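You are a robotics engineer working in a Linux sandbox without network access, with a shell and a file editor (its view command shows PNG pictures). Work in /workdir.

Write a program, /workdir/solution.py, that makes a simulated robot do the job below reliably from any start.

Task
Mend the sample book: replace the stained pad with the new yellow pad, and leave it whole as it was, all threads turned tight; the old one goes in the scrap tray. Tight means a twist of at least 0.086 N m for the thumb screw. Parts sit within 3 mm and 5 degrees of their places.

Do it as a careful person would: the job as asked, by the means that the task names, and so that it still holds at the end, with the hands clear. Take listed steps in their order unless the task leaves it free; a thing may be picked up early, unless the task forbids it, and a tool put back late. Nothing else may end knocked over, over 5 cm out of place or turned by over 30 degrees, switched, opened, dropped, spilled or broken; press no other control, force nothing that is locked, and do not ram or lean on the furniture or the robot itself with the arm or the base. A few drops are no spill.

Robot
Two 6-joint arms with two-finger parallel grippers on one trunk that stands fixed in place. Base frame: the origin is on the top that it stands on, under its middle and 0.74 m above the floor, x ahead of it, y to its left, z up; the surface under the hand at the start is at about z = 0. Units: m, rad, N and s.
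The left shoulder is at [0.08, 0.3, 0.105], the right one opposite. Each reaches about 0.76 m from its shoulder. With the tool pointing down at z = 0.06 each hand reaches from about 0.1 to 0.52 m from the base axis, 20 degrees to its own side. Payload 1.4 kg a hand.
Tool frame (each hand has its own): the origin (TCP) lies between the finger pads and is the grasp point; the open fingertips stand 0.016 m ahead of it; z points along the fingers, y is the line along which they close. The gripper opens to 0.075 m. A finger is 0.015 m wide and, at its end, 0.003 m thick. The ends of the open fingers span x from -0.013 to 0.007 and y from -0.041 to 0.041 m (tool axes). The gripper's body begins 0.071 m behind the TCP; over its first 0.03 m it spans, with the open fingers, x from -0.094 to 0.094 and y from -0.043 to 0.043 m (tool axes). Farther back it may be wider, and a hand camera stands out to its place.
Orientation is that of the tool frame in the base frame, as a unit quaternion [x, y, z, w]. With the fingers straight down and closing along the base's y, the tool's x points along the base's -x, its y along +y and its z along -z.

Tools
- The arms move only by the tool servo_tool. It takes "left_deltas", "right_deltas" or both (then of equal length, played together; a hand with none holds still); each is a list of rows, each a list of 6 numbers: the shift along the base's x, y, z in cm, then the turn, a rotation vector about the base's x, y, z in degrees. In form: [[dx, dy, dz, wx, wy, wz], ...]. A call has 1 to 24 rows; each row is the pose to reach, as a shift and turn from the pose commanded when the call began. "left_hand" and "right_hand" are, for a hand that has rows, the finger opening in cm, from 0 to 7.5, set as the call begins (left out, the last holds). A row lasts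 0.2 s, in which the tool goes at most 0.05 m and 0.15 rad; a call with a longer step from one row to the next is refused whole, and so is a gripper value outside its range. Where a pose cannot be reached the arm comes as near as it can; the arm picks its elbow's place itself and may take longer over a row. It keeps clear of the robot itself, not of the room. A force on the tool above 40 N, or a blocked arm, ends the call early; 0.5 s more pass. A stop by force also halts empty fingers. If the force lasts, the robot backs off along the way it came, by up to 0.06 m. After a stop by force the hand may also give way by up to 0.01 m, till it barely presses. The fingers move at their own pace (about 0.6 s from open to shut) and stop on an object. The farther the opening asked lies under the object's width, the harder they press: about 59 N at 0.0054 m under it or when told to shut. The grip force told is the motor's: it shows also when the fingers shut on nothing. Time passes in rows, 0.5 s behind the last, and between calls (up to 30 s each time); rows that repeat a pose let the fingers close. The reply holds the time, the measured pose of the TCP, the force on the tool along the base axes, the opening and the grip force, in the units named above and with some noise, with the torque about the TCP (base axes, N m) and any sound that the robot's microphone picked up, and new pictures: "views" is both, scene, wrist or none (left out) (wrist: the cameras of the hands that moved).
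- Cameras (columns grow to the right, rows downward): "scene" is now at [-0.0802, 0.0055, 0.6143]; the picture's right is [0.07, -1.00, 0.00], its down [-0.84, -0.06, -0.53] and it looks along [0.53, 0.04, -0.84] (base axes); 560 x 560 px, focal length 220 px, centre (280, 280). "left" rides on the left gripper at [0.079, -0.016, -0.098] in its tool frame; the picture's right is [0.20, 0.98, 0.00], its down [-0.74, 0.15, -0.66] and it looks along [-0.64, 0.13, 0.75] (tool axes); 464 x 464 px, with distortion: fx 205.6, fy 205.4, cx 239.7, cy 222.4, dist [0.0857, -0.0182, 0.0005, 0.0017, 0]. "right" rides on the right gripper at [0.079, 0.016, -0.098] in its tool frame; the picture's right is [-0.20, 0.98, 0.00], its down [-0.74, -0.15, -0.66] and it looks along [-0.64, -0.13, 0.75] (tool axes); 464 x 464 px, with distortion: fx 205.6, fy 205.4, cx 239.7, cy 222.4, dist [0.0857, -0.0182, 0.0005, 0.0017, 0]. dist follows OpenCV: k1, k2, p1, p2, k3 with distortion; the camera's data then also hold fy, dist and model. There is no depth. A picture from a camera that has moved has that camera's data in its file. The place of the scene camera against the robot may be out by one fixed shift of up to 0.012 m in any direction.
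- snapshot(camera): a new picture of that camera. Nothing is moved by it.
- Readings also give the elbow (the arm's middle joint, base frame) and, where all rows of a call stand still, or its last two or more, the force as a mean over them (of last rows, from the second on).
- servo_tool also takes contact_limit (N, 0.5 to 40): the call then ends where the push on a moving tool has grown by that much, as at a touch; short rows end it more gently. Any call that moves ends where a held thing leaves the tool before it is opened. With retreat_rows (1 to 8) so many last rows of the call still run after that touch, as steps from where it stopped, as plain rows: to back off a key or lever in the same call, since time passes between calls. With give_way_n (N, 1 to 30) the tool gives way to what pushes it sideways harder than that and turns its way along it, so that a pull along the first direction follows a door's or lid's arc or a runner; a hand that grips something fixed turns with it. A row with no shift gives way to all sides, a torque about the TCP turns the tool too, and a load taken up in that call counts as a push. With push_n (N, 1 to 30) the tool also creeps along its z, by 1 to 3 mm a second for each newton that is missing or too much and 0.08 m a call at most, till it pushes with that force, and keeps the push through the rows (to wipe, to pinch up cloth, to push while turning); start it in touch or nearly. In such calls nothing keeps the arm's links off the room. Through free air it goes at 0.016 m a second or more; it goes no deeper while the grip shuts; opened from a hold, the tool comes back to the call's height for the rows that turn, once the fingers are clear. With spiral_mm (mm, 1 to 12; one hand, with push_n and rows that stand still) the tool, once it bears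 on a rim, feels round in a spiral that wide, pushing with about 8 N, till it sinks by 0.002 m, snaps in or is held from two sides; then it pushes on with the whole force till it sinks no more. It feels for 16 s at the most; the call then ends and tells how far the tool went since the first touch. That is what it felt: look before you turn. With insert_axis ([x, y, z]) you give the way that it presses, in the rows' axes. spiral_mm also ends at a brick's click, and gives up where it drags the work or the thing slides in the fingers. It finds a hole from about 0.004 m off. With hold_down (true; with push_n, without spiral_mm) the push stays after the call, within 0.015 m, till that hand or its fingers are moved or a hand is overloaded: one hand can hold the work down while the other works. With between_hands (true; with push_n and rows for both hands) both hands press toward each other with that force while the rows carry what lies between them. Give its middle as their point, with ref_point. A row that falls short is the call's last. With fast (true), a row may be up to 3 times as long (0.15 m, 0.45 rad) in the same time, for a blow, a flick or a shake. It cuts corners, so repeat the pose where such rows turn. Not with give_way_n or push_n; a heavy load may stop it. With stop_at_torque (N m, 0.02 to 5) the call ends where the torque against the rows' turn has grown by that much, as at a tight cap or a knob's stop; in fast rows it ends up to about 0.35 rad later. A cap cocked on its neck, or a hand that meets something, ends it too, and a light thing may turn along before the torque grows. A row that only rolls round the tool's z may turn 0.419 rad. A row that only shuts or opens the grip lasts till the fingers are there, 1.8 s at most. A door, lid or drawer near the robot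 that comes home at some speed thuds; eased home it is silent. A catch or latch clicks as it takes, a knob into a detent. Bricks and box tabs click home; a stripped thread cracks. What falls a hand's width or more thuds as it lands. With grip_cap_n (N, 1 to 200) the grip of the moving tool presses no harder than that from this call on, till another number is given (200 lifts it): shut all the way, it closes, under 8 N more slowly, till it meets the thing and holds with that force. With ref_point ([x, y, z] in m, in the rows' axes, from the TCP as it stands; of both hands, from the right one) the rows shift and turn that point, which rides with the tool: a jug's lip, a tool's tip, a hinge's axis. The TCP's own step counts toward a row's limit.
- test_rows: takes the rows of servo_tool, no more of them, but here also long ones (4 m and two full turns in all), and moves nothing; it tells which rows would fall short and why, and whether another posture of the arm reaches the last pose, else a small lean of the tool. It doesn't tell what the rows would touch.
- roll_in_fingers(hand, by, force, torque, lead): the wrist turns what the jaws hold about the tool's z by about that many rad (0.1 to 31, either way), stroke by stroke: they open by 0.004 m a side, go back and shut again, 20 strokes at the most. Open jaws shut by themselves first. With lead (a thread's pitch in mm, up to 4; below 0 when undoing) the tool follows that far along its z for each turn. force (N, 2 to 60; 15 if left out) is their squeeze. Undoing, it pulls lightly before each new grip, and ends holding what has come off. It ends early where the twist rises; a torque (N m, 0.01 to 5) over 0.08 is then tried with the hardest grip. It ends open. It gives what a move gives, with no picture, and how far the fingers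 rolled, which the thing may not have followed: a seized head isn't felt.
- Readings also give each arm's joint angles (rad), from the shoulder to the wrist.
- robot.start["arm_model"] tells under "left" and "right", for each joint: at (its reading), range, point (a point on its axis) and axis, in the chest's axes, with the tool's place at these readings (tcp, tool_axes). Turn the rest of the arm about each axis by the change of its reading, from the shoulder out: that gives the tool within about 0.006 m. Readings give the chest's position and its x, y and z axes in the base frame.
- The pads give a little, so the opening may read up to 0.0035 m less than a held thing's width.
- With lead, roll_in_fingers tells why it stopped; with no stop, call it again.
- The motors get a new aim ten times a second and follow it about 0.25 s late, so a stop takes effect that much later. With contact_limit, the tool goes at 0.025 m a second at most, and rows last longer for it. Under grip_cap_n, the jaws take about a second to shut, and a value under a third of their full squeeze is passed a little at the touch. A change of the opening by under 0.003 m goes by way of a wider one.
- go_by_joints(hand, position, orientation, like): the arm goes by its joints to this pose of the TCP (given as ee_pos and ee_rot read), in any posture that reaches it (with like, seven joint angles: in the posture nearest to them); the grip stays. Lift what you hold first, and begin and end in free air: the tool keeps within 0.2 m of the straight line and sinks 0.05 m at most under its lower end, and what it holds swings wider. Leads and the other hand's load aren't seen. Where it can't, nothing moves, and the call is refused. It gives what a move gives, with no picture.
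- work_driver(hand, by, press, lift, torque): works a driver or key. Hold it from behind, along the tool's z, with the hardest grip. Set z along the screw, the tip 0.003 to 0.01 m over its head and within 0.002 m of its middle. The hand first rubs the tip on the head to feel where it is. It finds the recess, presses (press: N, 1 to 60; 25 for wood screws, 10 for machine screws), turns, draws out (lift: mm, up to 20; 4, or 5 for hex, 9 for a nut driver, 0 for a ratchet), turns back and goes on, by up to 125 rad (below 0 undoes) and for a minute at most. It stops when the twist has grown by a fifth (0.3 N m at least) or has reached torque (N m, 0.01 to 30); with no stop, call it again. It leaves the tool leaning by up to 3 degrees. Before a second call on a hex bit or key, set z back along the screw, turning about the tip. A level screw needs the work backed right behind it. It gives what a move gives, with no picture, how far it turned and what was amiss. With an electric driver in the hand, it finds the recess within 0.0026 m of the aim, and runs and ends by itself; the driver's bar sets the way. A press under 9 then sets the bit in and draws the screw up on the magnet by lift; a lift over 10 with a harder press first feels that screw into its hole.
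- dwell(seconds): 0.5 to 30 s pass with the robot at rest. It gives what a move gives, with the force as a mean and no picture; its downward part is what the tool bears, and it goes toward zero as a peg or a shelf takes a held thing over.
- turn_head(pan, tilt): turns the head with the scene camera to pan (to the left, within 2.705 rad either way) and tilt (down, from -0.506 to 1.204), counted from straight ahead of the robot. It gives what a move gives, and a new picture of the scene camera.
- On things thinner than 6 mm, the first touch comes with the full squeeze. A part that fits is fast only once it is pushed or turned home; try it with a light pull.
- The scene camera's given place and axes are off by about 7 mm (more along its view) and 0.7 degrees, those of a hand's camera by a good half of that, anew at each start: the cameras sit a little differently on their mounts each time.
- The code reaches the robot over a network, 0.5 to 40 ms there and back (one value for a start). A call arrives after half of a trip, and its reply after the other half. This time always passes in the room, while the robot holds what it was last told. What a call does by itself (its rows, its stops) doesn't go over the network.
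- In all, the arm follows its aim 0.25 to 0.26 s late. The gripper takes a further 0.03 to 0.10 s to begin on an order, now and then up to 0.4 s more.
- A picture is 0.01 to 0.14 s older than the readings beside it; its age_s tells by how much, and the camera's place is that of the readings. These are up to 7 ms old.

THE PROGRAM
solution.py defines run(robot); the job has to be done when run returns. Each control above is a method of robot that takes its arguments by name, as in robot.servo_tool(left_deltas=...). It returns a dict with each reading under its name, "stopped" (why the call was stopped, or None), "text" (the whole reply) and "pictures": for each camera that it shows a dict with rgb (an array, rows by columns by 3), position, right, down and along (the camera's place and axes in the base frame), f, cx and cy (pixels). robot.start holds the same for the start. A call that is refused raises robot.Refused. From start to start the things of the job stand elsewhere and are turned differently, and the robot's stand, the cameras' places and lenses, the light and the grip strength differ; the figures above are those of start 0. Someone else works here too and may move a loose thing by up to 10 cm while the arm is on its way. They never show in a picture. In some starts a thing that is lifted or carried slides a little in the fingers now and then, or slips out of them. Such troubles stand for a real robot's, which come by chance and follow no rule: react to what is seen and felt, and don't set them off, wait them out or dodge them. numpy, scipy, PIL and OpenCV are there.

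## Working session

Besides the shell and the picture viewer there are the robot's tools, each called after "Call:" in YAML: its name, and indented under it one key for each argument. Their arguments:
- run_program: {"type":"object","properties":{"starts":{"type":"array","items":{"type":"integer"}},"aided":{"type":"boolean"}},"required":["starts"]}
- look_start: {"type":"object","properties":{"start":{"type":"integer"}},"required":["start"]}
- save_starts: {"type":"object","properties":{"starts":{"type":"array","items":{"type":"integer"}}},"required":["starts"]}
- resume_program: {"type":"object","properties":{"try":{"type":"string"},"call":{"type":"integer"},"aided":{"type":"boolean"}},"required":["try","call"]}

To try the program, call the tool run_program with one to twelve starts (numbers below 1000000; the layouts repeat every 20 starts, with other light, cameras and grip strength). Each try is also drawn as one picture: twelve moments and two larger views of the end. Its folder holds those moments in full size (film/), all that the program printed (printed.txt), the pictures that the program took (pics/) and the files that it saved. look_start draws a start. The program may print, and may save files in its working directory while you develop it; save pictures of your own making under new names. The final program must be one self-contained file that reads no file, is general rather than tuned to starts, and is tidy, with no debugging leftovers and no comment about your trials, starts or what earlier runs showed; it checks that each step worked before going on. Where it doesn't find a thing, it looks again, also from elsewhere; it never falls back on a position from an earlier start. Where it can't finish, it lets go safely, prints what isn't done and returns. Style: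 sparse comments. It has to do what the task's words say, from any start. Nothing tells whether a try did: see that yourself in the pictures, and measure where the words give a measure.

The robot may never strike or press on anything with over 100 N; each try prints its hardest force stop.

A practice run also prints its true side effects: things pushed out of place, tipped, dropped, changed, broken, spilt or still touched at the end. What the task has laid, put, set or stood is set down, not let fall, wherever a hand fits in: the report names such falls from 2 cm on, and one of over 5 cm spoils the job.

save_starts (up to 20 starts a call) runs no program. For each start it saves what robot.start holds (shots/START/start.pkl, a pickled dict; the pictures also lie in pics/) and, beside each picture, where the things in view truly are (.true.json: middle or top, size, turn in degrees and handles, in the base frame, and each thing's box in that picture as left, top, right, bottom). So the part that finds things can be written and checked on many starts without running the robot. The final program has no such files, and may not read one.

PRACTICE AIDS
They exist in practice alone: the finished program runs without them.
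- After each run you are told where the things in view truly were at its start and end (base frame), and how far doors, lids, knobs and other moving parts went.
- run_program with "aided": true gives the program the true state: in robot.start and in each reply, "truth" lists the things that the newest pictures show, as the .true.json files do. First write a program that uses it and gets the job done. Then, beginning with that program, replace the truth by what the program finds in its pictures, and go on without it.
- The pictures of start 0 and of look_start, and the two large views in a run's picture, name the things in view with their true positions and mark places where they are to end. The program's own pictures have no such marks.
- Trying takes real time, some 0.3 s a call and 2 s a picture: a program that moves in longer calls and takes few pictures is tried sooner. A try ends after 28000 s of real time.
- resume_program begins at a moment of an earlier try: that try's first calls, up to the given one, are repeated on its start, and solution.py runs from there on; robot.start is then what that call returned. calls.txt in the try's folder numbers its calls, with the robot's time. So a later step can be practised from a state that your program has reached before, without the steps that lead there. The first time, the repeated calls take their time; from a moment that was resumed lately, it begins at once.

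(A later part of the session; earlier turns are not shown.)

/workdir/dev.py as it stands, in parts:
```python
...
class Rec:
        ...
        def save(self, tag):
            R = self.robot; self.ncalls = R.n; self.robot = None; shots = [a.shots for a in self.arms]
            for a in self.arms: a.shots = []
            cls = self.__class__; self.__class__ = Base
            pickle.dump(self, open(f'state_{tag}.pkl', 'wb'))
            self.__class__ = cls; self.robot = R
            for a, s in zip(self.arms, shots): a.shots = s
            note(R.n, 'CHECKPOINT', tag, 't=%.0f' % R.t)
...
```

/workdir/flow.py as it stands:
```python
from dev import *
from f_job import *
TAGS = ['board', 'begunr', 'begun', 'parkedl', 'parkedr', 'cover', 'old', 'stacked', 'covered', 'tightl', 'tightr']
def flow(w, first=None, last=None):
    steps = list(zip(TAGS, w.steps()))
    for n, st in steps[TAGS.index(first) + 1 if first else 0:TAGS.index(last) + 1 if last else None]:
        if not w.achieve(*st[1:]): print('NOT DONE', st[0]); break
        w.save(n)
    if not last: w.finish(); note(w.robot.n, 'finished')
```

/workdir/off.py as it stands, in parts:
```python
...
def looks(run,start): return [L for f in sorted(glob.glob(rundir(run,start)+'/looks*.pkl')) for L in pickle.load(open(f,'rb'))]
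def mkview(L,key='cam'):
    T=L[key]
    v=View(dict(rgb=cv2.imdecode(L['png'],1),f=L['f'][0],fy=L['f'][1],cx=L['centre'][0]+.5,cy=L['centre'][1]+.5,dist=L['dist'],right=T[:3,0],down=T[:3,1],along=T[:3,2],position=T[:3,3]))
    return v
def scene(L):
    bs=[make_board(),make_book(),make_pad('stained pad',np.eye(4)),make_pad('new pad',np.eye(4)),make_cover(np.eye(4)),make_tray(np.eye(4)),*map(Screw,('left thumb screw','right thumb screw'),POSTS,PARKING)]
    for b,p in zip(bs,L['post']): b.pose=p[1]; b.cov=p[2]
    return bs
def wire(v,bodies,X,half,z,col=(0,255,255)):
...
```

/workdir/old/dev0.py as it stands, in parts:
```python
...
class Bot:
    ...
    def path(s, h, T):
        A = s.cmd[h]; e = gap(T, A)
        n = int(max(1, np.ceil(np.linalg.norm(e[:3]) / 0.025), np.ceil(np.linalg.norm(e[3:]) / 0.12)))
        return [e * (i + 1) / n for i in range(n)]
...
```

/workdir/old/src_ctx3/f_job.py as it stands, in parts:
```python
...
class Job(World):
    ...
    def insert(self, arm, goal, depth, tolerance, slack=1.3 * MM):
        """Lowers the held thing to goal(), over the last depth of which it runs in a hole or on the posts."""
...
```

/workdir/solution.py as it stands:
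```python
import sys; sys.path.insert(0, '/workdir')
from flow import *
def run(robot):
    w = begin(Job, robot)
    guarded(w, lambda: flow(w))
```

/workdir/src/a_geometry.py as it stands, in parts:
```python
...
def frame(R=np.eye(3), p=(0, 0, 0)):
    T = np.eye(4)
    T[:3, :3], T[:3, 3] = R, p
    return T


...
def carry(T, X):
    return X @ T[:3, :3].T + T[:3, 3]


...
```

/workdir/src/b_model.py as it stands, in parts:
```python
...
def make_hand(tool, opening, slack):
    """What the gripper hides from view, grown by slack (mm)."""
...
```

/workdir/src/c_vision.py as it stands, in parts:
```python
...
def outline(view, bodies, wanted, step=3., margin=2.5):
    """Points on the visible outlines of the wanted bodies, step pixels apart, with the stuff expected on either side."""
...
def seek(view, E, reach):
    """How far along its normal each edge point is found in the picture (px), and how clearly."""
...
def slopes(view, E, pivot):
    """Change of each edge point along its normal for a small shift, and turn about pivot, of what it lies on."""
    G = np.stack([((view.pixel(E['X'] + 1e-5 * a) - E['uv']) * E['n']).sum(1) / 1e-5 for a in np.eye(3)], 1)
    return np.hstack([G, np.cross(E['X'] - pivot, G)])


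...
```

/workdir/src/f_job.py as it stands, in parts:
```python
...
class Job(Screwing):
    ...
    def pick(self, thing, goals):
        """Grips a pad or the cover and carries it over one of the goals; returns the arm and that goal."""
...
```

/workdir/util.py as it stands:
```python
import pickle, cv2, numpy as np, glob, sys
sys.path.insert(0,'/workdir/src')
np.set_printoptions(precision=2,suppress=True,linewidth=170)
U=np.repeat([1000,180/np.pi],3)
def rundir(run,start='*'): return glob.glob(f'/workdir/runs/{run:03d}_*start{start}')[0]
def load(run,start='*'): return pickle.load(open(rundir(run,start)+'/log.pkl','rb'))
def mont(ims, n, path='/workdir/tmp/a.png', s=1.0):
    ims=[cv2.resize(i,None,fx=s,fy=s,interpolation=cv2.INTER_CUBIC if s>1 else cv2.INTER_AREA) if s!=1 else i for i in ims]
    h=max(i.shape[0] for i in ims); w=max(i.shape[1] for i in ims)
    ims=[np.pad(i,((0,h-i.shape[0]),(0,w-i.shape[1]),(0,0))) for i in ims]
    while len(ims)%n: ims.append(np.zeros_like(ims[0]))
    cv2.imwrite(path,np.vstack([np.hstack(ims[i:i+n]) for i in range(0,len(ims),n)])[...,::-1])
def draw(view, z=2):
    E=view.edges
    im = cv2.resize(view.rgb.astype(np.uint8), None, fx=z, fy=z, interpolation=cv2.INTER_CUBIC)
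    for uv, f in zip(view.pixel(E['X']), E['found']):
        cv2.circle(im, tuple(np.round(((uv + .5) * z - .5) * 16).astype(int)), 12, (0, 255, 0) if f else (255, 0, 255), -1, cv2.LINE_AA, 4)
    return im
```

```bash
cd /workdir && grep -l "spiral" -r old runs/*/solution.py runs/*/notes.txt runs/*/printed.txt 2>/dev/null | head; python3 - <<'EOF'
import sys; sys.path.insert(0,'/workdir')
from util import *
import os
for d in sorted(glob.glob('runs/0[01]*')):
    if not os.path.exists(d+'/log.pkl'): continue
    try: log=pickle.load(open(d+'/log.pkl','rb'))
    except Exception as e: continue
    for e in log:
        if len(e)==4 and isinstance(e[2],dict) and 'spiral_mm' in e[2]:
            print(d,e[0],{k:v for k,v in e[2].items() if 'deltas' not in k},[l for l in e[3]['text'].split('\n') if not l.startswith(('time_s','left_','right_','chest','head'))])
EOF
grep -v " look \|twist\| pressed " runs/022_start15/notes.txt | awk '$1>900 && $1<1500' | grep "above\|turned\|gripped\|lifted" | cut -c1-120 | head -44; grep " look " runs/022_start15/notes.txt | awk '$1>930 && $1<990' | cut -c1-200
```

```text
runs/018_start1/solution.py
runs/019_start6/solution.py
runs/018_start1 487 {'push_n': 5, 'spiral_mm': 4} ["left joints allow a turn about the tool's z of: [0.0, -4.189]", 'the left tool went since the first touch: [-0.0004, -0.0007, -0.003]']
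runs/018_start1 508 {'push_n': 5, 'spiral_mm': 4} ['left hand out of reach, approached as far as the arm can: row 2 (row 2: joint 6 at its end (1 is at the shoulder); short by 0.0 m and 0.0 rad)', "left joints allow a turn about the tool's z of: [0.0, -4.189]", 'the left tool went since the first touch: [-0.0009, 0.0, -0.0011]']
runs/019_start6 501 {'push_n': 5, 'spiral_mm': 4} ["left joints allow a turn about the tool's z of: [1.222, -2.967]", 'the left tool went since the first touch: [-0.0005, 0.0001, 0.0002]']
runs/019_start6 522 {'push_n': 5, 'spiral_mm': 4} ["left joints allow a turn about the tool's z of: [1.222, -2.967]", 'the left tool went since the first touch: [-0.0002, -0.0004, -0.0007]']
runs/019_start6 544 {'push_n': 3, 'spiral_mm': 4} ["left joints allow a turn about the tool's z of: [1.222, -2.967]", 'the left tool went since the first touch: [0.0005, -0.0012, -0.0008]']
runs/019_start6 564 {'push_n': 3, 'spiral_mm': 4} ["left joints allow a turn about the tool's z of: [1.222, -2.967]", 'the left tool went since the first touch: [0.0006, -0.0007, 0.0001]']
runs/019_start6 585 {'push_n': 3, 'spiral_mm': 6} ["left joints allow a turn about the tool's z of: [1.222, -2.967]", 'the left tool went since the first touch: [0.0005, 0.0033, -0.003]']
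runs/019_start6 608 {'push_n': 3, 'spiral_mm': 2} ["left joints allow a turn about the tool's z of: [1.222, -2.967]", 'the left tool went since the first touch: [-0.0001, -0.0005, -0.0009]']
runs/019_start6 629 {'push_n': 3, 'spiral_mm': 3} ["left joints allow a turn about the tool's z of: [1.222, -2.967]", 'the left tool went since the first touch: [0.0, 0.0001, -0.0006]']
runs/019_start6 649 {'push_n': 3, 'spiral_mm': 6} ["left joints allow a turn about the tool's z of: [1.222, -2.967]", 'the left tool went since the first touch: [-0.0001, -0.0017, -0.0045]']
907 lifted [ 29.89 224.83  54.48  -0.66  -1.12   0.04] true ([30, 225, 56], 0.0, 1)
917 above [ 0.13 -0.66  6.19 -0.02  0.26 -0.07] true ([0, -2, 51], 0.0, 1)
952 gripped [109.27  21.97  24.    -0.     0.    -0.07] true ([110, 23, 27], 153.0, 1)
967 above [ 0.54 -0.87  7.01  0.02  0.02  0.32] true ([16, 55, 61], 148.0, 1)
971 turned [ -0.66  -0.29   2.19   1.1   -0.83 -98.84] true ([15, 52, 56], 49.0, 1)
973 lifted 3.1 follows 0.2 [  14.8    54.38   56.52    1.27   -1.46 -104.5 ] true ([15, 51, 59], 49.0, 1)
985 above [ 0.85 -0.77  7.83  0.24  0.12 -0.43] true ([16, 55, 61], 147.0, 0)
989 turned [ -0.7   -0.22   2.26   1.14  -0.96 -99.02] true ([15, 52, 56], 49.0, 1)
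991 lifted 3.8 follows 0.3 [  14.81   54.51   57.21    1.32   -1.72 -104.78] true ([15, 51, 60], 48.0, 2)
1017 above [ 1.1  -1.37  7.92  0.16  0.22 -0.3 ] true ([17, 54, 62], 147.0, 0)
1021 turned [  1.39  -1.12   1.93   1.38  -1.32 -98.99] true ([17, 51, 56], 49.0, 2)
1023 lifted 5.8 follows 0.3 [  17.21   53.29   58.89    1.67   -2.54 -104.49] true ([18, 50, 62], 49.0, 2)
1039 above [ 1.44  0.19  7.99 -0.02 -0.03  0.04] true ([18, 55, 62], 148.0, 0)
1043 turned [ -1.65   0.09   2.16   0.26  -1.13 -98.23] true ([15, 52, 56], 49.0, 1)
1045 lifted 6.5 follows 0.1 [  14.52   54.35   59.88    0.51   -2.57 -103.78] true ([16, 52, 63], 49.0, 2)
1054 above [ 0.69 -0.45 11.43  0.01 -0.05  0.24] true ([112, 25, 38], 154.0, 0)
1083 gripped [109.99  23.08  24.     0.     0.     0.03] true ([110, 25, 27], 154.0, 0)
1103 above [ 0.14 -0.89  7.52 -0.05  0.2   0.12] true ([17, 54, 61], 148.0, 0)
1107 turned [  0.92  -0.87   1.87   1.12  -1.02 -98.7 ] true ([18, 51, 56], 49.0, 1)
1109 lifted 4.6 follows -0.6 [  17.01   53.61   57.64    1.31   -1.95 -104.9 ] true ([18, 51, 61], 49.0, 2)
1151 above [ 1.81 -1.29  8.31  0.2   0.32 -0.44] true ([18, 54, 62], 147.0, 0)
1155 turned [  0.87  -1.     1.85   1.21  -1.   -99.07] true ([18, 51, 56], 49.0, 1)
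1157 lifted 4.7 follows -0.4 [  16.84   53.35   57.72    1.47   -2.   -105.16] true ([18, 50, 61], 48.0, 2)
1212 above [ 0.88  0.4   7.9   0.06  0.33 -0.5 ] true ([17, 56, 62], 147.0, 0)
1216 turned [ -1.43  -0.64   2.25   0.59  -0.8  -98.89] true ([15, 51, 56], 49.0, 1)
1218 lifted 5.0 follows -1.0 [  14.59   53.7    58.5     0.79   -1.84 -104.99] true ([16, 51, 61], 49.0, 2)
1255 above [ 0.62 -1.34  7.91 -0.02 -0.   -0.07] true ([17, 54, 62], 148.0, 0)
1259 turned [  1.05  -1.03   1.85   0.82  -1.49 -98.21] true ([18, 51, 56], 50.0, 2)
1261 lifted 5.5 follows 0.4 [  17.16   53.29   58.55    1.09   -2.67 -104.29] true ([18, 50, 61], 50.0, 3)
1276 above [ 0.29 -0.02 12.28 -0.13  0.13  0.55] true ([111, 25, 39], 155.0, 0)
1306 gripped [110.57  23.22  24.     0.    -0.     0.06] true ([111, 24, 27], 155.0, 1)
1317 above [ 1.64 -0.4   7.01  0.09  0.28  0.2 ] true ([18, 54, 61], 149.0, 0)
1321 turned [  1.32  -1.13   1.53   1.28  -0.76 -98.54] true ([18, 51, 56], 50.0, 1)
1323 lifted 2.9 follows 0.2 [  17.12   53.37   55.62    1.44   -1.32 -104.52] true ([18, 51, 59], 50.0, 1)
1345 above [-0.06 -0.42  8.52  0.49  0.47 -1.06] true ([17, 54, 62], 148.0, 0)
1349 turned [ -2.12  -0.77   2.01   1.5   -0.85 -99.54] true ([14, 51, 56], 49.0, 1)
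1351 lifted 3.3 follows -0.1 [  14.02   53.81   56.49    1.65   -1.52 -105.63] true ([15, 51, 60], 49.0, 2)
1365 above [ 1.39 -1.73  6.81  0.47  0.3  -0.23] true ([18, 53, 61], 149.0, 1)
1369 turned [  1.17  -1.18   1.64   1.32  -1.25 -98.67] true ([18, 51, 56], 50.0, 2)
1371 lifted 5.8 follows -0.2 [  17.4    53.2    58.68    1.59   -2.53 -104.78] true ([18, 50, 62], 50.0, 3)
1381 above [ 1.12  0.47  8.33  0.06  0.36 -0.13] true ([18, 55, 62], 149.0, 0)
1385 turned [ -0.81   0.54   1.98   0.81  -0.85 -98.36] true ([16, 53, 56], 51.0, 1)
1387 lifted 5.0 follows -0.0 [  15.2    55.02   58.19    1.02   -1.9  -104.27] true ([16, 52, 61], 51.0, 2)
1404 above [ 0.62 -0.4  13.22 -0.22 -0.12  0.27] true ([111, 25, 40], 156.0, 0)
932 look l [108.7  22.6  59.9] jump [ 0.5 -0.6  0.2 -0.1 -0.   0.1] book [-0.6 -0.8 -0.  -0.1] w0 work:393/0.90 book:199/0.60 new :17/0.00 cove:74/0.61 left:32/0.50 righ:46/0.72
934 look l [109.2  22.7  49.5] jump [ 0.2  0.4  0.3 -0.   0.   0. ] book [-0.7 -0.9 -0.  -0.1] w0 work:376/0.88 book:209/0.73 new :62/0.60 cove:106/0.42 left:34/0.44 righ:49/0.73
941 look l [110.   22.6  45.7] jump [ 0.4  0.2 -0.2 -0.  -0.   0.1] book [-0.7 -0.9 -0.  -0.1] w0 work:371/0.88 book:210/0.81 new :74/0.18 cove:115/0.45 left:32/0.47 righ:50/0.74
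950 look l [109.2  22.7  45.9] jump [ 0.1  0.3 -0.3  0.   0.   0. ] book [-0.7 -0.9 -0.  -0.1] w1 work:370/0.92 book:212/0.75 new :74/0.09 cove:118/0.62 left:32/0.50 righ:51/0.80
952 look l [109.1  22.7  45.8] jump [0. 0. 0. 0. 0. 0.] book [-0.8 -0.9 -0.  -0.1] w0 work:368/0.92 book:212/0.73 new :73/0.66 cove:116/0.58 left:17/0.59 righ:50/0.72
959 look l [13.8 56.5 83.6] jump [-0.2 -0.2  0.5 -0.1 -0.1 -0.1] book [-0.8 -0.9 -0.  -0.1] w0 work:403/0.97 cove:258/0.98 righ:47/0.77
967 look l [15.1 53.7 80. ] jump [-0.4 -0.4 -0.7 -0.   0.1 -0.1] book [-0.9 -0.9 -0.  -0.1] w0 work:408/0.96 cove:264/0.91 righ:47/0.85
969 look l [14.9 53.7 75.4] jump [-0.2 -0.2  0.6 -0.1 -0.  -0.1] book [-0.8 -1.1 -0.  -0.1] w0 work:398/0.97 cove:271/0.91 righ:50/0.76
971 look l [13.7 53.1 75.1] jump [ 0.2  0.8 -0.2  0.1 -0.   0. ] book [-0.8 -1.1 -0.  -0.1] w0 work:421/0.87 book:90/0.27 stai:12/0.92 cove:113/0.82 scra:61/0.00 righ:10/0.90
973 look l [13.9 52.9 78.2] jump [-0.1  0.  -0.6  0.1  0.1 -0. ] book [-1.  -1.   0.2 -0.1] w0 work:419/0.88 book:92/0.42 stai:17/0.94 cove:113/0.74 scra:65/0.03 righ:14/1.00
975 look l [14.  52.8 81.2] jump [-0.  -0.   0.3 -0.  -0.   0. ] book [-0.8 -1.1 -0.  -0.1] w1 work:417/0.85 book:85/0.24 stai:20/0.95 cove:114/0.80 scra:69/0.00 righ:17/0.94
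985 look l [15.5 53.5 80.7] jump [ 0.6 -0.2  0.4 -0.1 -0.   0.2] book [-0.9 -1.2 -0.  -0.1] w0 work:411/0.95 cove:263/0.89 righ:48/0.85
987 look l [15.2 53.7 75.4] jump [-0.  -0.1  0.1 -0.  -0.  -0. ] book [-0.9 -1.4 -0.  -0.1] w0 work:400/0.96 cove:270/0.93 righ:50/0.80
989 look l [13.6 52.9 75.1] jump [-0.4  0.6 -0.3  0.1  0.1  0.1] book [-0.9 -1.4 -0.  -0.1] w0 work:420/0.89 book:92/0.16 stai:14/1.00 cove:115/0.83 scra:61/0.07 righ:11/0.91
```

```bash
cd /workdir && cat > tmp/v.py <<'EOF'
import sys; sys.path.insert(0,'/workdir')
from off import *
ims=[]; cache={}
for a in sys.argv[1:]:
    run,start,n=map(int,a.split(':'))
    if (run,start) not in cache: cache[run,start]=looks(run,start)
    L=min(cache[run,start],key=lambda L:abs(L['n']-n)); v=mkview(L); bs=scene(L)
    X=L['tool'][:3,3]*1000-[0,0,18]
    b=[b for b in bs if b.name==L['held']] or [min(bs[6:],key=lambda b:np.linalg.norm(b.pose[:3,3]*1000-X))]
    v.rgb=255*(v.rgb/255)**0.7
    ims.append(wire(v,b,X,36,5)); print(L['n'],L['held'],(inv(L['tool'])@b[0].pose)[:3,3]*1000,L['truth'][bs.index(b[0])],b[0].pose[:3,3]*1000,L['truth'][0])
mont(ims,4)
EOF
python3 tmp/v.py 22:15:932 22:15:950 22:15:952 22:15:959 22:15:967 22:15:969 22:15:971 22:15:973
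```

```text
932 None [-0.04 -0.66 35.86] ([109, 24, 27], 153.0, 0) [109.2   22.27  24.  ] ([25, 0, 12], 0.0, 0)
950 None [ 0.45 -0.14 21.86] ([109, 24, 27], 153.0, 0) [109.07  22.2   24.  ] ([25, 0, 12], 0.0, 0)
952 None [ 0.59 -0.54 21.79] ([110, 23, 27], 153.0, 1) [109.27  21.97  24.  ] ([25, 0, 12], 0.0, 0)
959 left thumb screw [ 0.6   0.   21.78] ([15, 58, 64], 148.0, 0) [13.38 56.02 61.77] ([25, 0, 12], 0.0, 0)
967 left thumb screw [ 0.6  -0.   21.78] ([16, 55, 61], 148.0, 1) [14.75 53.16 58.21] ([25, 0, 12], 0.0, 0)
969 left thumb screw [ 0.6  -0.   21.78] ([16, 55, 56], 148.0, 0) [14.22 53.45 53.67] ([25, 0, 12], 0.0, 0)
971 left thumb screw [ 0.67 -0.   21.71] ([15, 52, 56], 49.0, 1) [13.61 53.59 53.39] ([25, 0, 12], 0.0, 0)
973 left thumb screw [ 0.67 -0.   21.71] ([15, 51, 59], 49.0, 1) [13.97 53.28 56.52] ([25, 0, 12], 0.0, 0)
```

View /workdir/tmp/a.png

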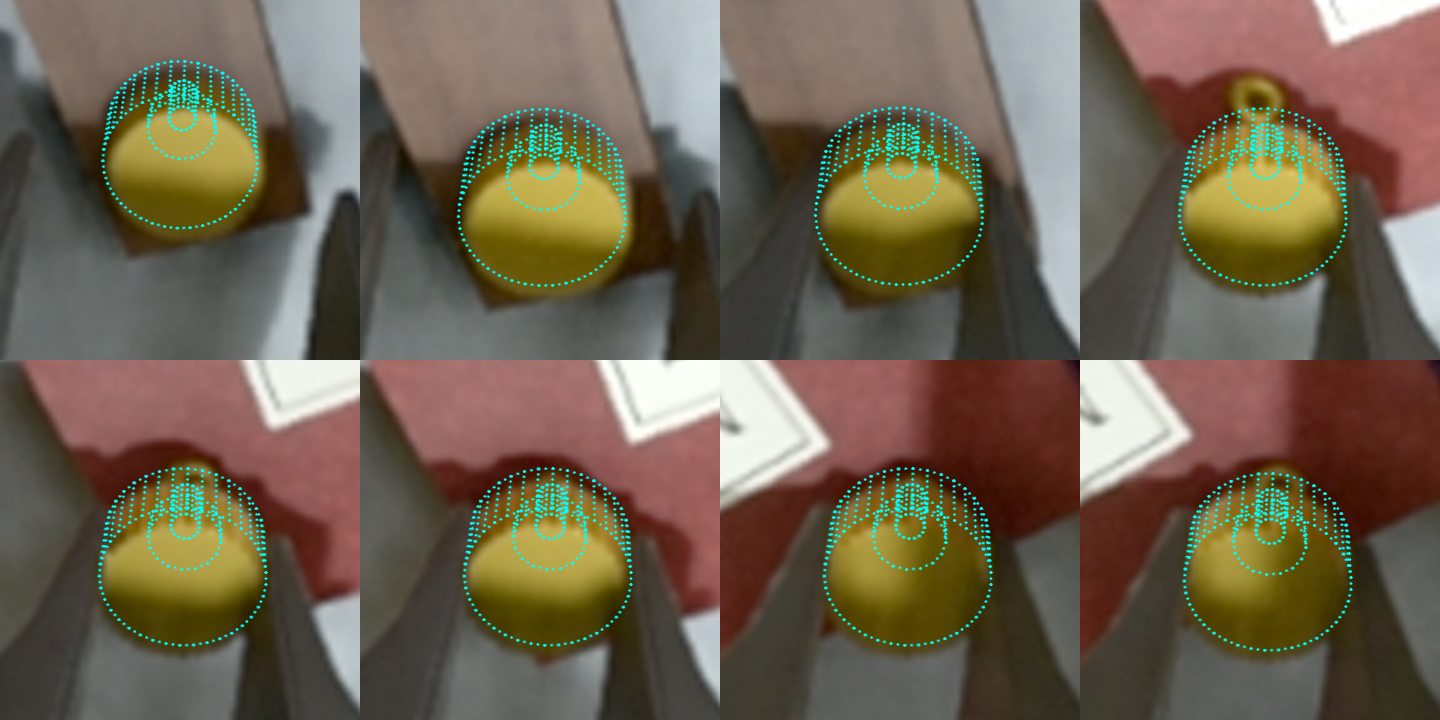

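```bash
cd /workdir && cat > tmp/hs.py <<'EOF'
import sys; sys.path.insert(0,'/workdir')
from off import *
import os
def shift(v,bodies,screw,tool,part):
    keep=screw.pose; axis=tool[:3,0]; tot=0; n=0
    for reach in (5,3,2):
        E=outline(v,bodies,[screw],1.)
        out=(E['X']-carry(screw.pose,screw.middle))@axis
        E=pick(E,part(out))
        if len(E['X'])<3: screw.pose=keep; return np.nan,0
        r,w=seek(v,E,reach); g=slopes(v,E,np.zeros(3))[:,:3]@axis
        n=(w>0).sum()
        if n<3: screw.pose=keep; return np.nan,0
        d=np.median((r/g)[w>0]); tot+=d; screw.pose=frame(p=axis*d)@screw.pose
    screw.pose=keep
    return tot,n
rows=[]
for run,start in [(17,s) for s in (0,1,2,3,4,5,6,7,10,11,15)]+[(21,9),(21,15)]+[(22,s) for s in (1,5,9,15)]:
    for L in looks(run,start):
        if not (L['held'] and 'screw' in L['held']): continue
        v=mkview(L); bs=scene(L); i=[b.name for b in bs].index(L['held']); s=bs[i]; t=L['truth'][i]; tb=L['truth'][0]
        if not t or not tb or t[2]>6 or np.linalg.norm(L['tool'][:2,3])>.075: continue
        tool=v.pose@inv(L['mount']); hand=make_hand(tool,L['opening'],1.2)
        true=np.array(t[0])-(np.array(tb[0])-[25,0,12]); e=carry(s.pose,UP*2.5*MM)*1000-true
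        ray=carry(s.pose,s.middle)-v.pose[:3,3]; k=-(ray@tool[:3,0])/ray[2]
        a=shift(v,bs+[hand],s,tool,lambda o:o<-7*MM); b=shift(v,bs+[hand],s,tool,lambda o:o>7*MM)
        rows.append((run,start,L['n'],i,L['arm']=='left',e@tool[:3,0],e@tool[:3,1],e[2],k,a[0]*1000,a[1],b[0]*1000,b[1],s.pose[2,3]*1000))
R=np.array(rows,float); np.save('tmp/hs.npy',R)
EOF
time python3 tmp/hs.py; cat > tmp/hs2.py <<'EOF'
import numpy as np
np.set_printoptions(precision=2,suppress=True,linewidth=170)
R=np.load('tmp/hs.npy'); print('k',R[:,8].mean())
print('run start screw left | n ex ey ez | far: err sd n | near: err sd n   (err includes the height term)')
for key in sorted({tuple(r[[0,1,3,4]]) for r in R}):
    r=R[(R[:,[0,1,3,4]]==key).all(1)]; r=r[r[:,2]>300]
    if not len(r): continue
    base=r[:,5]+r[:,8]*r[:,7]
    f=base+r[:,9]; nr=base+r[:,11]
    print(*map(int,key),'|',len(r),r[:,5:8].mean(0),'img %.1f| %.2f %.2f %d| %.2f %.2f %d'%(base.mean(),np.nanmedian(f),np.nanstd(f),r[:,10].mean(),np.nanmedian(nr),np.nanstd(nr),r[:,12].mean()))
EOF
python3 tmp/hs2.py 2>/dev/null
```

```text
k -0.694120190182463
run start screw left | n ex ey ez | far: err sd n | near: err sd n   (err includes the height term)
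17 1 6 1 | 29 [ 1.35 -0.1  -0.78] img 1.9| -0.23 0.44 7| -0.09 1.13 16
17 2 6 1 | 6 [-0.1  -0.18 -0.07] img -0.1| 0.02 0.35 11| -0.06 0.32 18
17 3 6 1 | 3 [ 0.06 -0.24  0.3 ] img -0.2| -0.42 0.36 12| -0.23 0.13 18
17 4 6 1 | 4 [-0.51 -0.33 -0.98] img 0.2| 0.14 0.28 12| 0.28 0.21 15
17 5 6 1 | 4 [-0.43 -0.21 -0.41] img -0.2| -0.34 0.23 11| -0.18 0.19 19
17 6 6 1 | 3 [-0.55 -0.09 -0.68] img -0.1| -0.62 0.19 8| 0.07 0.26 19
17 7 6 1 | 4 [ 0.32 -0.09  0.09] img 0.3| 0.62 0.20 13| 0.14 0.21 19
17 10 6 1 | 4 [-0.36 -0.16 -0.76] img 0.2| 0.13 0.30 12| 0.12 0.36 15
22 1 6 1 | 6 [ 0.84  0.13 -0.36] img 1.1| 0.00 0.49 13| 0.73 2.01 11
22 1 7 0 | 6 [-0.72 -0.02 -0.42] img -0.4| -0.10 0.45 11| -0.29 0.33 17
22 5 6 1 | 5 [ 1.56  0.06 -0.32] img 1.8| -0.09 0.13 12| -0.10 1.34 9
22 5 7 1 | 34 [ 2.09 -0.08  0.35] img 1.9| 0.11 0.41 14| -0.37 0.34 13
22 9 6 1 | 42 [-0.98  0.26 -0.45] img -0.6| -0.36 0.55 12| -0.28 0.87 12
22 9 7 1 | 13 [-0.77 -0.03 -0.05] img -0.7| -0.52 0.49 13| -0.67 0.87 15
22 15 6 1 | 137 [ 2.1   0.31 -0.18] img 2.2| -0.31 0.41 6| 0.13 1.55 11
22 15 7 1 | 16 [-0.22  0.3  -0.1 ] img -0.1| -0.90 0.56 15| -0.61 0.42 15
real	0m27.611s
user	0m27.242s
sys	0m0.448s
```

```bash
cd /workdir && for s in 1 15; do echo start $s; awk '/CHECKPOINT overc/{f=1} /CHECKPOINT covered/{f=0} f' runs/022_start$s/notes.txt | grep " down \| stacked " | cut -c1-100 | head -18; done; python3 tmp/e.py 22 | tail -22
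```

```text
start 1
373 down [ 0.07 -0.04  3.07 -0.06  0.31 -0.01] true ([1, -2, 48], 0.0, 0)
388 down [-0.5  -0.11  3.06 -0.12  0.21  0.02] true ([0, -2, 48], 0.0, 0)
399 down [ 0.34 -0.88  2.99 -0.02  0.3   0.02] true ([1, -2, 48], 0.0, 0)
421 down [ 0.82  0.45  3.36 -0.36  0.27 -0.02] true ([2, -2, 48], 0.0, 0)
434 down [-0.55 -0.18  3.51 -0.45  0.23 -0.04] true ([0, -3, 48], 0.0, 0)
459 down [ 0.78 -0.55  4.02 -1.11 -0.57 -0.04] true ([2, -5, 48], 0.0, 1)
483 down [-0.72  0.16  0.51  0.09  0.17 -0.06] true ([0, -1, 45], 0.0, 1)
490 stacked 0.70 [-0.61  0.01  0.36  0.17  0.39  0.06] true ([0, -1, 45], 0.0, 0)
start 15
374 down [-0.01  0.16  1.39  0.58  0.79  0.07] true ([0, -1, 46], 0.0, 1)
386 down [-0.69  0.09  1.63  0.72  0.94  0.08] true ([-1, -1, 47], 0.0, 1)
400 down [-0.01 -1.12  2.93  0.09  0.52  0.09] true ([0, -2, 48], 0.0, 1)
426 down [0.16 0.48 1.26 0.48 0.56 0.03] true ([0, -1, 46], 0.0, 1)
436 down [-0.95 -0.06  1.47  0.62  0.76  0.22] true ([-1, -1, 46], 0.0, 1)
462 down [ 0.76 -0.67  3.16  0.01  0.64  0.1 ] true ([1, -2, 48], 0.0, 1)
474 down [-0.53  1.14  1.54  0.29  1.14  0.04] true ([-1, 0, 46], 0.0, 2)
543 down [-0.66 -1.44  3.36 -0.11  1.1   0.08] true ([-1, -2, 48], 0.0, 1)
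601 down [ 0.98 -0.17  3.16 -0.05  0.88  0.07] true ([1, -1, 48], 0.0, 1)
652 down [-1.25 -0.12  3.23  0.18  0.99  0.08] true ([-2, -1, 48], 0.0, 1)
722 down [-0.06 -1.4   3.33  0.06  0.42 -0.08] true ([0, -2, 48], 0.0, 0)
753 down [ 0.02  1.14  1.67  0.91  0.8  -0.04] true ([0, 0, 46], 0.0, 1)
805 down [-1.74 -1.32  3.29  0.12  0.96  0.  ] true ([-2, -3, 48], 0.0, 1)
871 down [ 0.98 -0.71  3.2   0.06  0.48  0.01] true ([1, -2, 48], 0.0, 0)
883 down [-0.87  0.2   0.64  0.22  0.33  0.04] true ([29, 225, 22], 0.0, 1)
919 down [-0.24 -0.13  0.73 -0.06  0.82 -0.02] true ([-1, -1, 45], 0.0, 1)
925 stacked 0.67 [-0.38 -0.11  0.26  0.22 -0.16 -0.11] true ([-1, -1, 45], 0.0, 0)
5 405 slide stained pad [-0.1  0.5  2.2] tilt 1 est err [ 0.3 -0.2  0.7] seen 0.68
book l -         4 mean [-0.36  0.12 -0.  ] sd [0.2  0.15 0.  ]
book l cover     4 mean [-0.21 -0.13 -0.  ] sd [0.31 0.23 0.  ]
book l screw     4 mean [-0.29 -0.1  -0.04] sd [0.31 0.16 0.05]
book l w pad     4 mean [-0.27 -0.15  0.  ] sd [0.32 0.26 0.  ]
book r -         4 mean [-0.22  0.2  -0.  ] sd [0.4  0.04 0.  ]
book r d pad     4 mean [-0.26  0.15 -0.  ] sd [0.33 0.27 0.  ]
book r screw     1 mean [-0.68 -0.18  0.09] sd [0. 0. 0.]
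cover l away     4 mean [-0.08  0.04  0.26] sd [0.08 0.08 0.07]
cover l book     4 mean [-0.38  0.87  0.24] sd [0.12 0.37 0.22]
d pad r away     4 mean [-0.39  0.09  0.23] sd [0.25 0.32 0.16]
d pad r book     4 mean [-0.27  0.32  0.41] sd [0.19 0.28 0.31]
screw l away     4 mean [-0.24  0.44  0.03] sd [0.36 0.77 0.13]
screw l book     4 mean [-0.87 -0.03 -0.26] sd [0.71 0.37 0.26]
screw r away     2 mean [-0.71  1.04 -0.74] sd [0.46 0.36 0.55]
screw r book     1 mean [-0.16  0.72 -0.31] sd [0. 0. 0.]
w pad l away     4 mean [-0.49 -0.27  0.28] sd [0.26 0.16 0.31]
w pad l book     4 mean [-0.14  0.17  0.62] sd [0.19 0.25 0.12]
```

```bash
cd /workdir; ls; wc -l src/*.py; cat src/a_geometry.py src/b_model.py
```

```text
__pycache__
dev.py
flow.py
off.py
old
pics
replay.py
runs
shots
solution.py
src
start0
stub.py
tmp
util.py
   97 src/a_geometry.py
  171 src/b_model.py
  381 src/c_vision.py
  258 src/d_arm.py
  119 src/e_world.py
  635 src/f_job.py
 1661 total
"""Mends the sample book: screws out, cover off, stained pad to scrap, new pad on, cover on, screws tight.

All poses are 4x4 matrices in the frame of the work board: origin under the middle of the book, x toward the screws'
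side, z up from the table. The hand cameras are fitted to a model of the board, which corrects the arms' readings.
"""
from itertools import product

import cv2
import numpy as np
from scipy.linalg import block_diag
from scipy.optimize import linprog
from scipy.spatial import ConvexHull
from scipy.spatial.transform import Rotation

MM = 1e-3
DEG = np.pi / 180
UP = np.array([0., 0., 1.])


# ---------------------------------------------------------------- geometry

def rot(v):
    return cv2.Rodrigues(np.asarray(v, float))[0]


def frame(R=np.eye(3), p=(0, 0, 0)):
    T = np.eye(4)
    T[:3, :3], T[:3, 3] = R, p
    return T


def at(x, y, z, yaw=0.):
    """An upright pose, from millimetres and radians."""
    return frame(rot(UP * yaw), np.array([x, y, z]) * MM)


def inv(T):
    return frame(T[:3, :3].T, -T[:3, :3].T @ T[:3, 3])


def carry(T, X):
    return X @ T[:3, :3].T + T[:3, 3]


def gap(A, B):
    """The shift and turn that take B to A."""
    return np.r_[A[:3, 3] - B[:3, 3], Rotation.from_matrix(A[:3, :3] @ B[:3, :3].T).as_rotvec()]


def moved(T, d):
    return frame(rot(d[3:]) @ T[:3, :3], T[:3, 3] + d[:3])


def raised(T, dz):
    return frame(T[:3, :3], T[:3, 3] + UP * dz)


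def heading(T):
    return np.arctan2(T[1, 0], T[0, 0])


def tilt(T):
    return np.arccos(np.clip(T[2, 2], -1, 1))


def pointing(yaw, lean=0.):
    """Fingers down, the camera looking toward yaw, the fingers leaning that way by lean."""
    return rot(UP * yaw) @ np.diag([-1., 1., -1.]) @ rot([0, -lean, 0])


def within(A, B, tolerance):
    """Whether two poses agree within six tolerances in mm and degrees."""
    return (np.abs(gap(A, B)) < np.array(tolerance) * np.repeat([MM, DEG], 3)).all()


def align(a, b):
    """The smallest rotation that takes the direction a to b."""
    axis = np.cross(a, b)
    return rot(axis / (np.linalg.norm(axis) + 1e-12) * np.arctan2(np.linalg.norm(axis), np.dot(a, b)))


def lever(arm):
    """Carries a shift and turn about one point over to a point that lies arm from it."""
    A = np.eye(6)
    A[:3, 3:] = np.cross(np.eye(3), arm).T
    return A


def spread(shift, turn, axes=np.eye(3)):
    """Covariance of a pose from its deviations (mm, degrees) along the given axes."""
    R = np.kron(np.eye(2), axes)
    return R @ np.diag(np.r_[np.ones(3) * shift * MM, np.ones(3) * turn * DEG] ** 2 + 1e-11) @ R.T


def grid(dx, dy, step):
    x, y = np.meshgrid(np.arange(-dx, dx + 1e-6, step), np.arange(-dy, dy + 1e-6, step))
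    return np.c_[x.ravel(), y.ravel(), np.zeros(x.size)] * MM
from a_geometry import *
# ---------------------------------------------------------------- models of the things

COLOURS = dict(board=(170, 170, 168), table=(200, 155, 105), wood=(130, 88, 62), brass=(190, 150, 50),
               red=(150, 55, 50), label=(235, 230, 210), yellow=(225, 185, 85), green=(55, 110, 50),
               blue=(45, 80, 125), tray=(50, 50, 52), bore=(45, 28, 18), punch=(105, 82, 30),
               hand=(45, 45, 45), air=(110, 110, 110))
STUFF = {name: i for i, name in enumerate(COLOURS)}


def shade(rgb):
    """Two colour ratios and a little brightness, so that shadows count for little."""
    g = np.log(np.asarray(rgb, np.float32) + 6)
    return np.stack([g[..., 0] - g[..., 1], g[..., 1] - g[..., 2], 0.25 * g.mean(-1)], -1)


SHADES = shade(list(COLOURS.values()))


class Solid:
    """A convex piece, from its corners in mm; trust weighs its edges in a fit."""

    def __init__(self, corners, stuff, trust=1.):
        v = np.array(corners, float) * MM
        hull = ConvexHull(v)
        self.planes, face = np.unique(hull.equations.round(7), axis=0, return_inverse=True)
        self.stuff, self.trust, self.corners = STUFF[stuff], trust, v
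        edges = [(v[np.delete(tri, k)], (face[i], face[j]))
                 for i, (tri, near) in enumerate(zip(hull.simplices, hull.neighbors))
                 for k, j in enumerate(near) if i < j and face[i] != face[j]]
        self.ends, self.sides = map(np.array, zip(*edges))
        run = self.ends[:, 1] - self.ends[:, 0]
        count = np.ceil(np.linalg.norm(run, axis=1) / MM).clip(1, 400 if trust else 1).astype(int)
        self.edge = np.repeat(np.arange(len(count)), count)
        self.runs = (run / count[:, None])[self.edge]
        self.points = self.ends[self.edge, 0] + self.runs * (np.concatenate([*map(np.arange, count)])[:, None] + 0.5)
        self.mid = (v.min(0) + v.max(0)) / 2
        self.radius = np.linalg.norm(v - self.mid, axis=1).max()
        self.group = self.edge if len(self.planes) < 10 else (self.points - self.mid > 0) @ [1, 2, 0]

    def hit(self, eye, rays):
        depth, face = np.full(len(rays), np.inf), np.zeros(len(rays), int)
        c = self.mid - eye
        near = np.flatnonzero(c @ c - (rays @ c) ** 2 < self.radius ** 2)
        rate = rays[near] @ self.planes[:, :3].T
        rate[np.abs(rate) < 1e-12] = 1e-12
        t = -(self.planes[:, :3] @ eye + self.planes[:, 3]) / rate
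        enter = np.where(rate < 0, t, -np.inf)
        first = enter.max(1)
        ok = (first > 0) & (first <= np.where(rate > 0, t, np.inf).min(1))
        depth[near[ok]], face[near] = first[ok], enter.argmax(1)
        return depth, face


def box(x, y, dx, dy, z0, z1, stuff, trust=1.):
    return Solid([(x + a * dx / 2, y + b * dy / 2, z) for a in (-1, 1) for b in (-1, 1) for z in (z0, z1)],
                 stuff, trust)


def disc(x, y, width, z0, z1, stuff, trust=1., sides=16):
    turns = np.arange(sides) * 2 * np.pi / sides
    return Solid([(x + width / 2 * np.cos(a), y + width / 2 * np.sin(a), z) for a in turns for z in (z0, z1)],
                 stuff, trust)


class Body:
    """Solids that move together. skin holds the points on which it may rest, cov is how far its pose may be off,
    and seen is the share of its edges that was last found."""

    def __init__(self, name, solids, pose=np.eye(4), width=0., skin=None):
        self.name, self.solids, self.pose, self.cov = name, solids, pose, None
        self.width, self.middle, self.skin = width * MM, solids[0].mid, skin
        self.holder, self.seat, self.seen, self.lost = None, None, 0., False


POSTS = [(15, 55), (15, -55)]
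PARKING = [(110, 24), (110, -24)]
RESTS = [(-60, 225), (30, 225), (120, 225), (40, -225), (130, -225)]
BOARD_TOP, REST_TOP, BLOCK_TOP, GREEN_TOP, PAD_TOP, POST_TOP, COVER_TOP, TRAY_FLOOR = 12, 20, 24, 34, 43, 46, 47, 16
SHANK, HEAD_TOP = 8, 13
PITCH, THREAD = 0.7 * MM, 6


def make_board():
    solids = [box(0, 0, 1600, 2000, -20, 0, 'table', 0), box(25, 0, 300, 680, 0, BOARD_TOP, 'board'),
              box(110, 0, 32, 90, BOARD_TOP, BLOCK_TOP, 'wood')]
    solids += [box(x, y + side, 68, 10, BOARD_TOP, 19.8, 'wood') for x, y in RESTS for side in (-35, 35)]
    solids += [disc(x, y, 6.2, 23, 24.02, 'bore') for x, y in PARKING]
    leaflet = [(x, y, z) for x, z in ((198, 0), (265, 270), (400, 270), (400, 0)) for y in (-330, 330)]
    solids += [Solid(leaflet, 'hand', 0)]
    for a in (-1, 1):
        for b in (-1, 1):
            solids += [box(a * 33.9, b * 75.3, 7.4, 32.6, BOARD_TOP, 16.7, 'brass', 0.25),
                       box(a * 25.8, b * 87.9, 23.6, 7.4, BOARD_TOP, 16.7, 'brass', 0.25)]
    return Body('work board', solids)


def make_book():
    solids = [box(0, 0, 58, 166, BOARD_TOP, 16, 'red', 0.1), box(0, 0, 52, 160, 16, 25, 'blue', 0.1),
              box(0, 0, 52, 160, 25, GREEN_TOP, 'green')]
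    return Body('book', solids + [disc(x, y, 6, GREEN_TOP, POST_TOP, 'brass', 0.5) for x, y in POSTS])


def underside(dx, dy):
    points = grid(dx, dy, 3)
    return points[np.hypot(points[:, 0] / MM - POSTS[0][0], np.abs(points[:, 1]) / MM - POSTS[0][1]) > 6]


def make_pad(name, pose):
    solids = [box(0, 0, 52, 160, 0, 9, 'yellow')] + [disc(x, y, 8.2, 8.9, 9.02, 'punch') for x, y in POSTS]
    return Body(name, solids, pose, 52, underside(24, 78))


def make_cover(pose):
    solids = [box(0, 0, 58, 166, 0, 4, 'red'), box(-10, 0, 22.4, 100.6, 3, 4.05, 'label', 1.5)]
    return Body('cover', solids, pose, 58, underside(27, 81))


class Screw(Body):
    """A thumb screw with its post and its hole in the block; its origin is under its collar."""

    def __init__(self, name, post, hole):
        solids = [disc(0, 0, 21.7, 3.3, HEAD_TOP, 'brass', sides=36), disc(0, 0, 10, 0, 3.3, 'brass', 0),
                  disc(0, 0, 4, -SHANK, 0, 'brass', 0)]
        super().__init__(name, solids, at(*post, COVER_TOP), 22, np.vstack([solid.corners for solid in solids]))
        self.post, self.hole, self.started, self.offers = post, at(*hole, BLOCK_TOP), False, 0

    def on_post(self, turns, yaw=0.):
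        """Its pose in the book when it is this many turns from tight."""
        return raised(at(*self.post, COVER_TOP, yaw), PITCH * np.clip(turns, 0, THREAD))

    @property
    def turns(self):
        return (self.seat[2, 3] - COVER_TOP * MM) / PITCH


def make_tray(pose):
    rim = [(41, 100), (47.5, 93.5), (47.5, -93.5), (41, -100), (-41, -100), (-47.5, -93.5), (-47.5, 93.5), (-41, 100)]
    walls = [Solid([(x - np.sign(x) * inset, y - np.sign(y) * inset, z) for x, y in ends
                    for inset, z in ((0, 22), (3, 22), (5.5, 0), (8.5, 0))], 'tray', 0.2)
             for ends in zip(rim, rim[1:] + rim[:1])]
    return Body('scrap tray', walls + [box(0, 0, 80, 185, 0, TRAY_FLOOR - BOARD_TOP, 'tray', 0)], pose)


# Sections through a finger (tool axes, mm): z, front x, back x, thickness.
FINGER = np.array([(-72, 9, -75, 31), (-42, 8, -50, 17.2), (-13, 6.6, -31, 6.5), (17, 5, -8, 2.6)])


def make_hand(tool, opening, slack):
    """What the gripper hides from view, grown by slack (mm)."""
    solids = [Solid([(x + np.sign(x) * slack, side * (opening / MM / 2 + y), z + slack)
                     for z, *xs, thick in part for x in xs for y in (-slack, thick + slack)], 'hand', 0)
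              for part in (FINGER[2:], FINGER[:3]) for side in (-1, 1)]
    solids += [box(-38, 0, 104, 96, -260, -58, 'hand', 0)]
    return Body('hand', solids, tool)


def hand_points(width, opening):
    """Points that fill the room which the gripper needs to close from this opening on this width."""
    z = np.arange(17., -72, -3)
    front, back, thick = (np.interp(z, FINGER[:, 0], column) for column in FINGER.T[1:])
    way = (opening - width) / MM / 2 + thick + 2
    fingers = [np.c_[back + a * (front - back), side * (width / MM / 2 + b * way), z] * MM
               for a in np.linspace(0, 1, 7) for b in np.linspace(0, 1, 5) for side in (-1, 1)]
    return np.vstack([*fingers, grid(94, 43, 8) - UP * 71 * MM])


# Edges of a finger as its camera sees them (tool axes, mm, y from the gripping face) and the points taken on each.
FINGER_EDGES = [((7.86, 17.09, -42), (6.52, 6.41, -12.91), 12), ((6.52, 6.41, -12.91), (4.8, 2.49, 16.86), 12),
                ((4.8, 0, 16.86), (-7.92, 0, 16.86), 4), ((-7.92, 0, 16.86), (-26.56, 0, -8), 8),
                ((-26.56, 0, -8), (-46.74, 0, -38), 8)]
```

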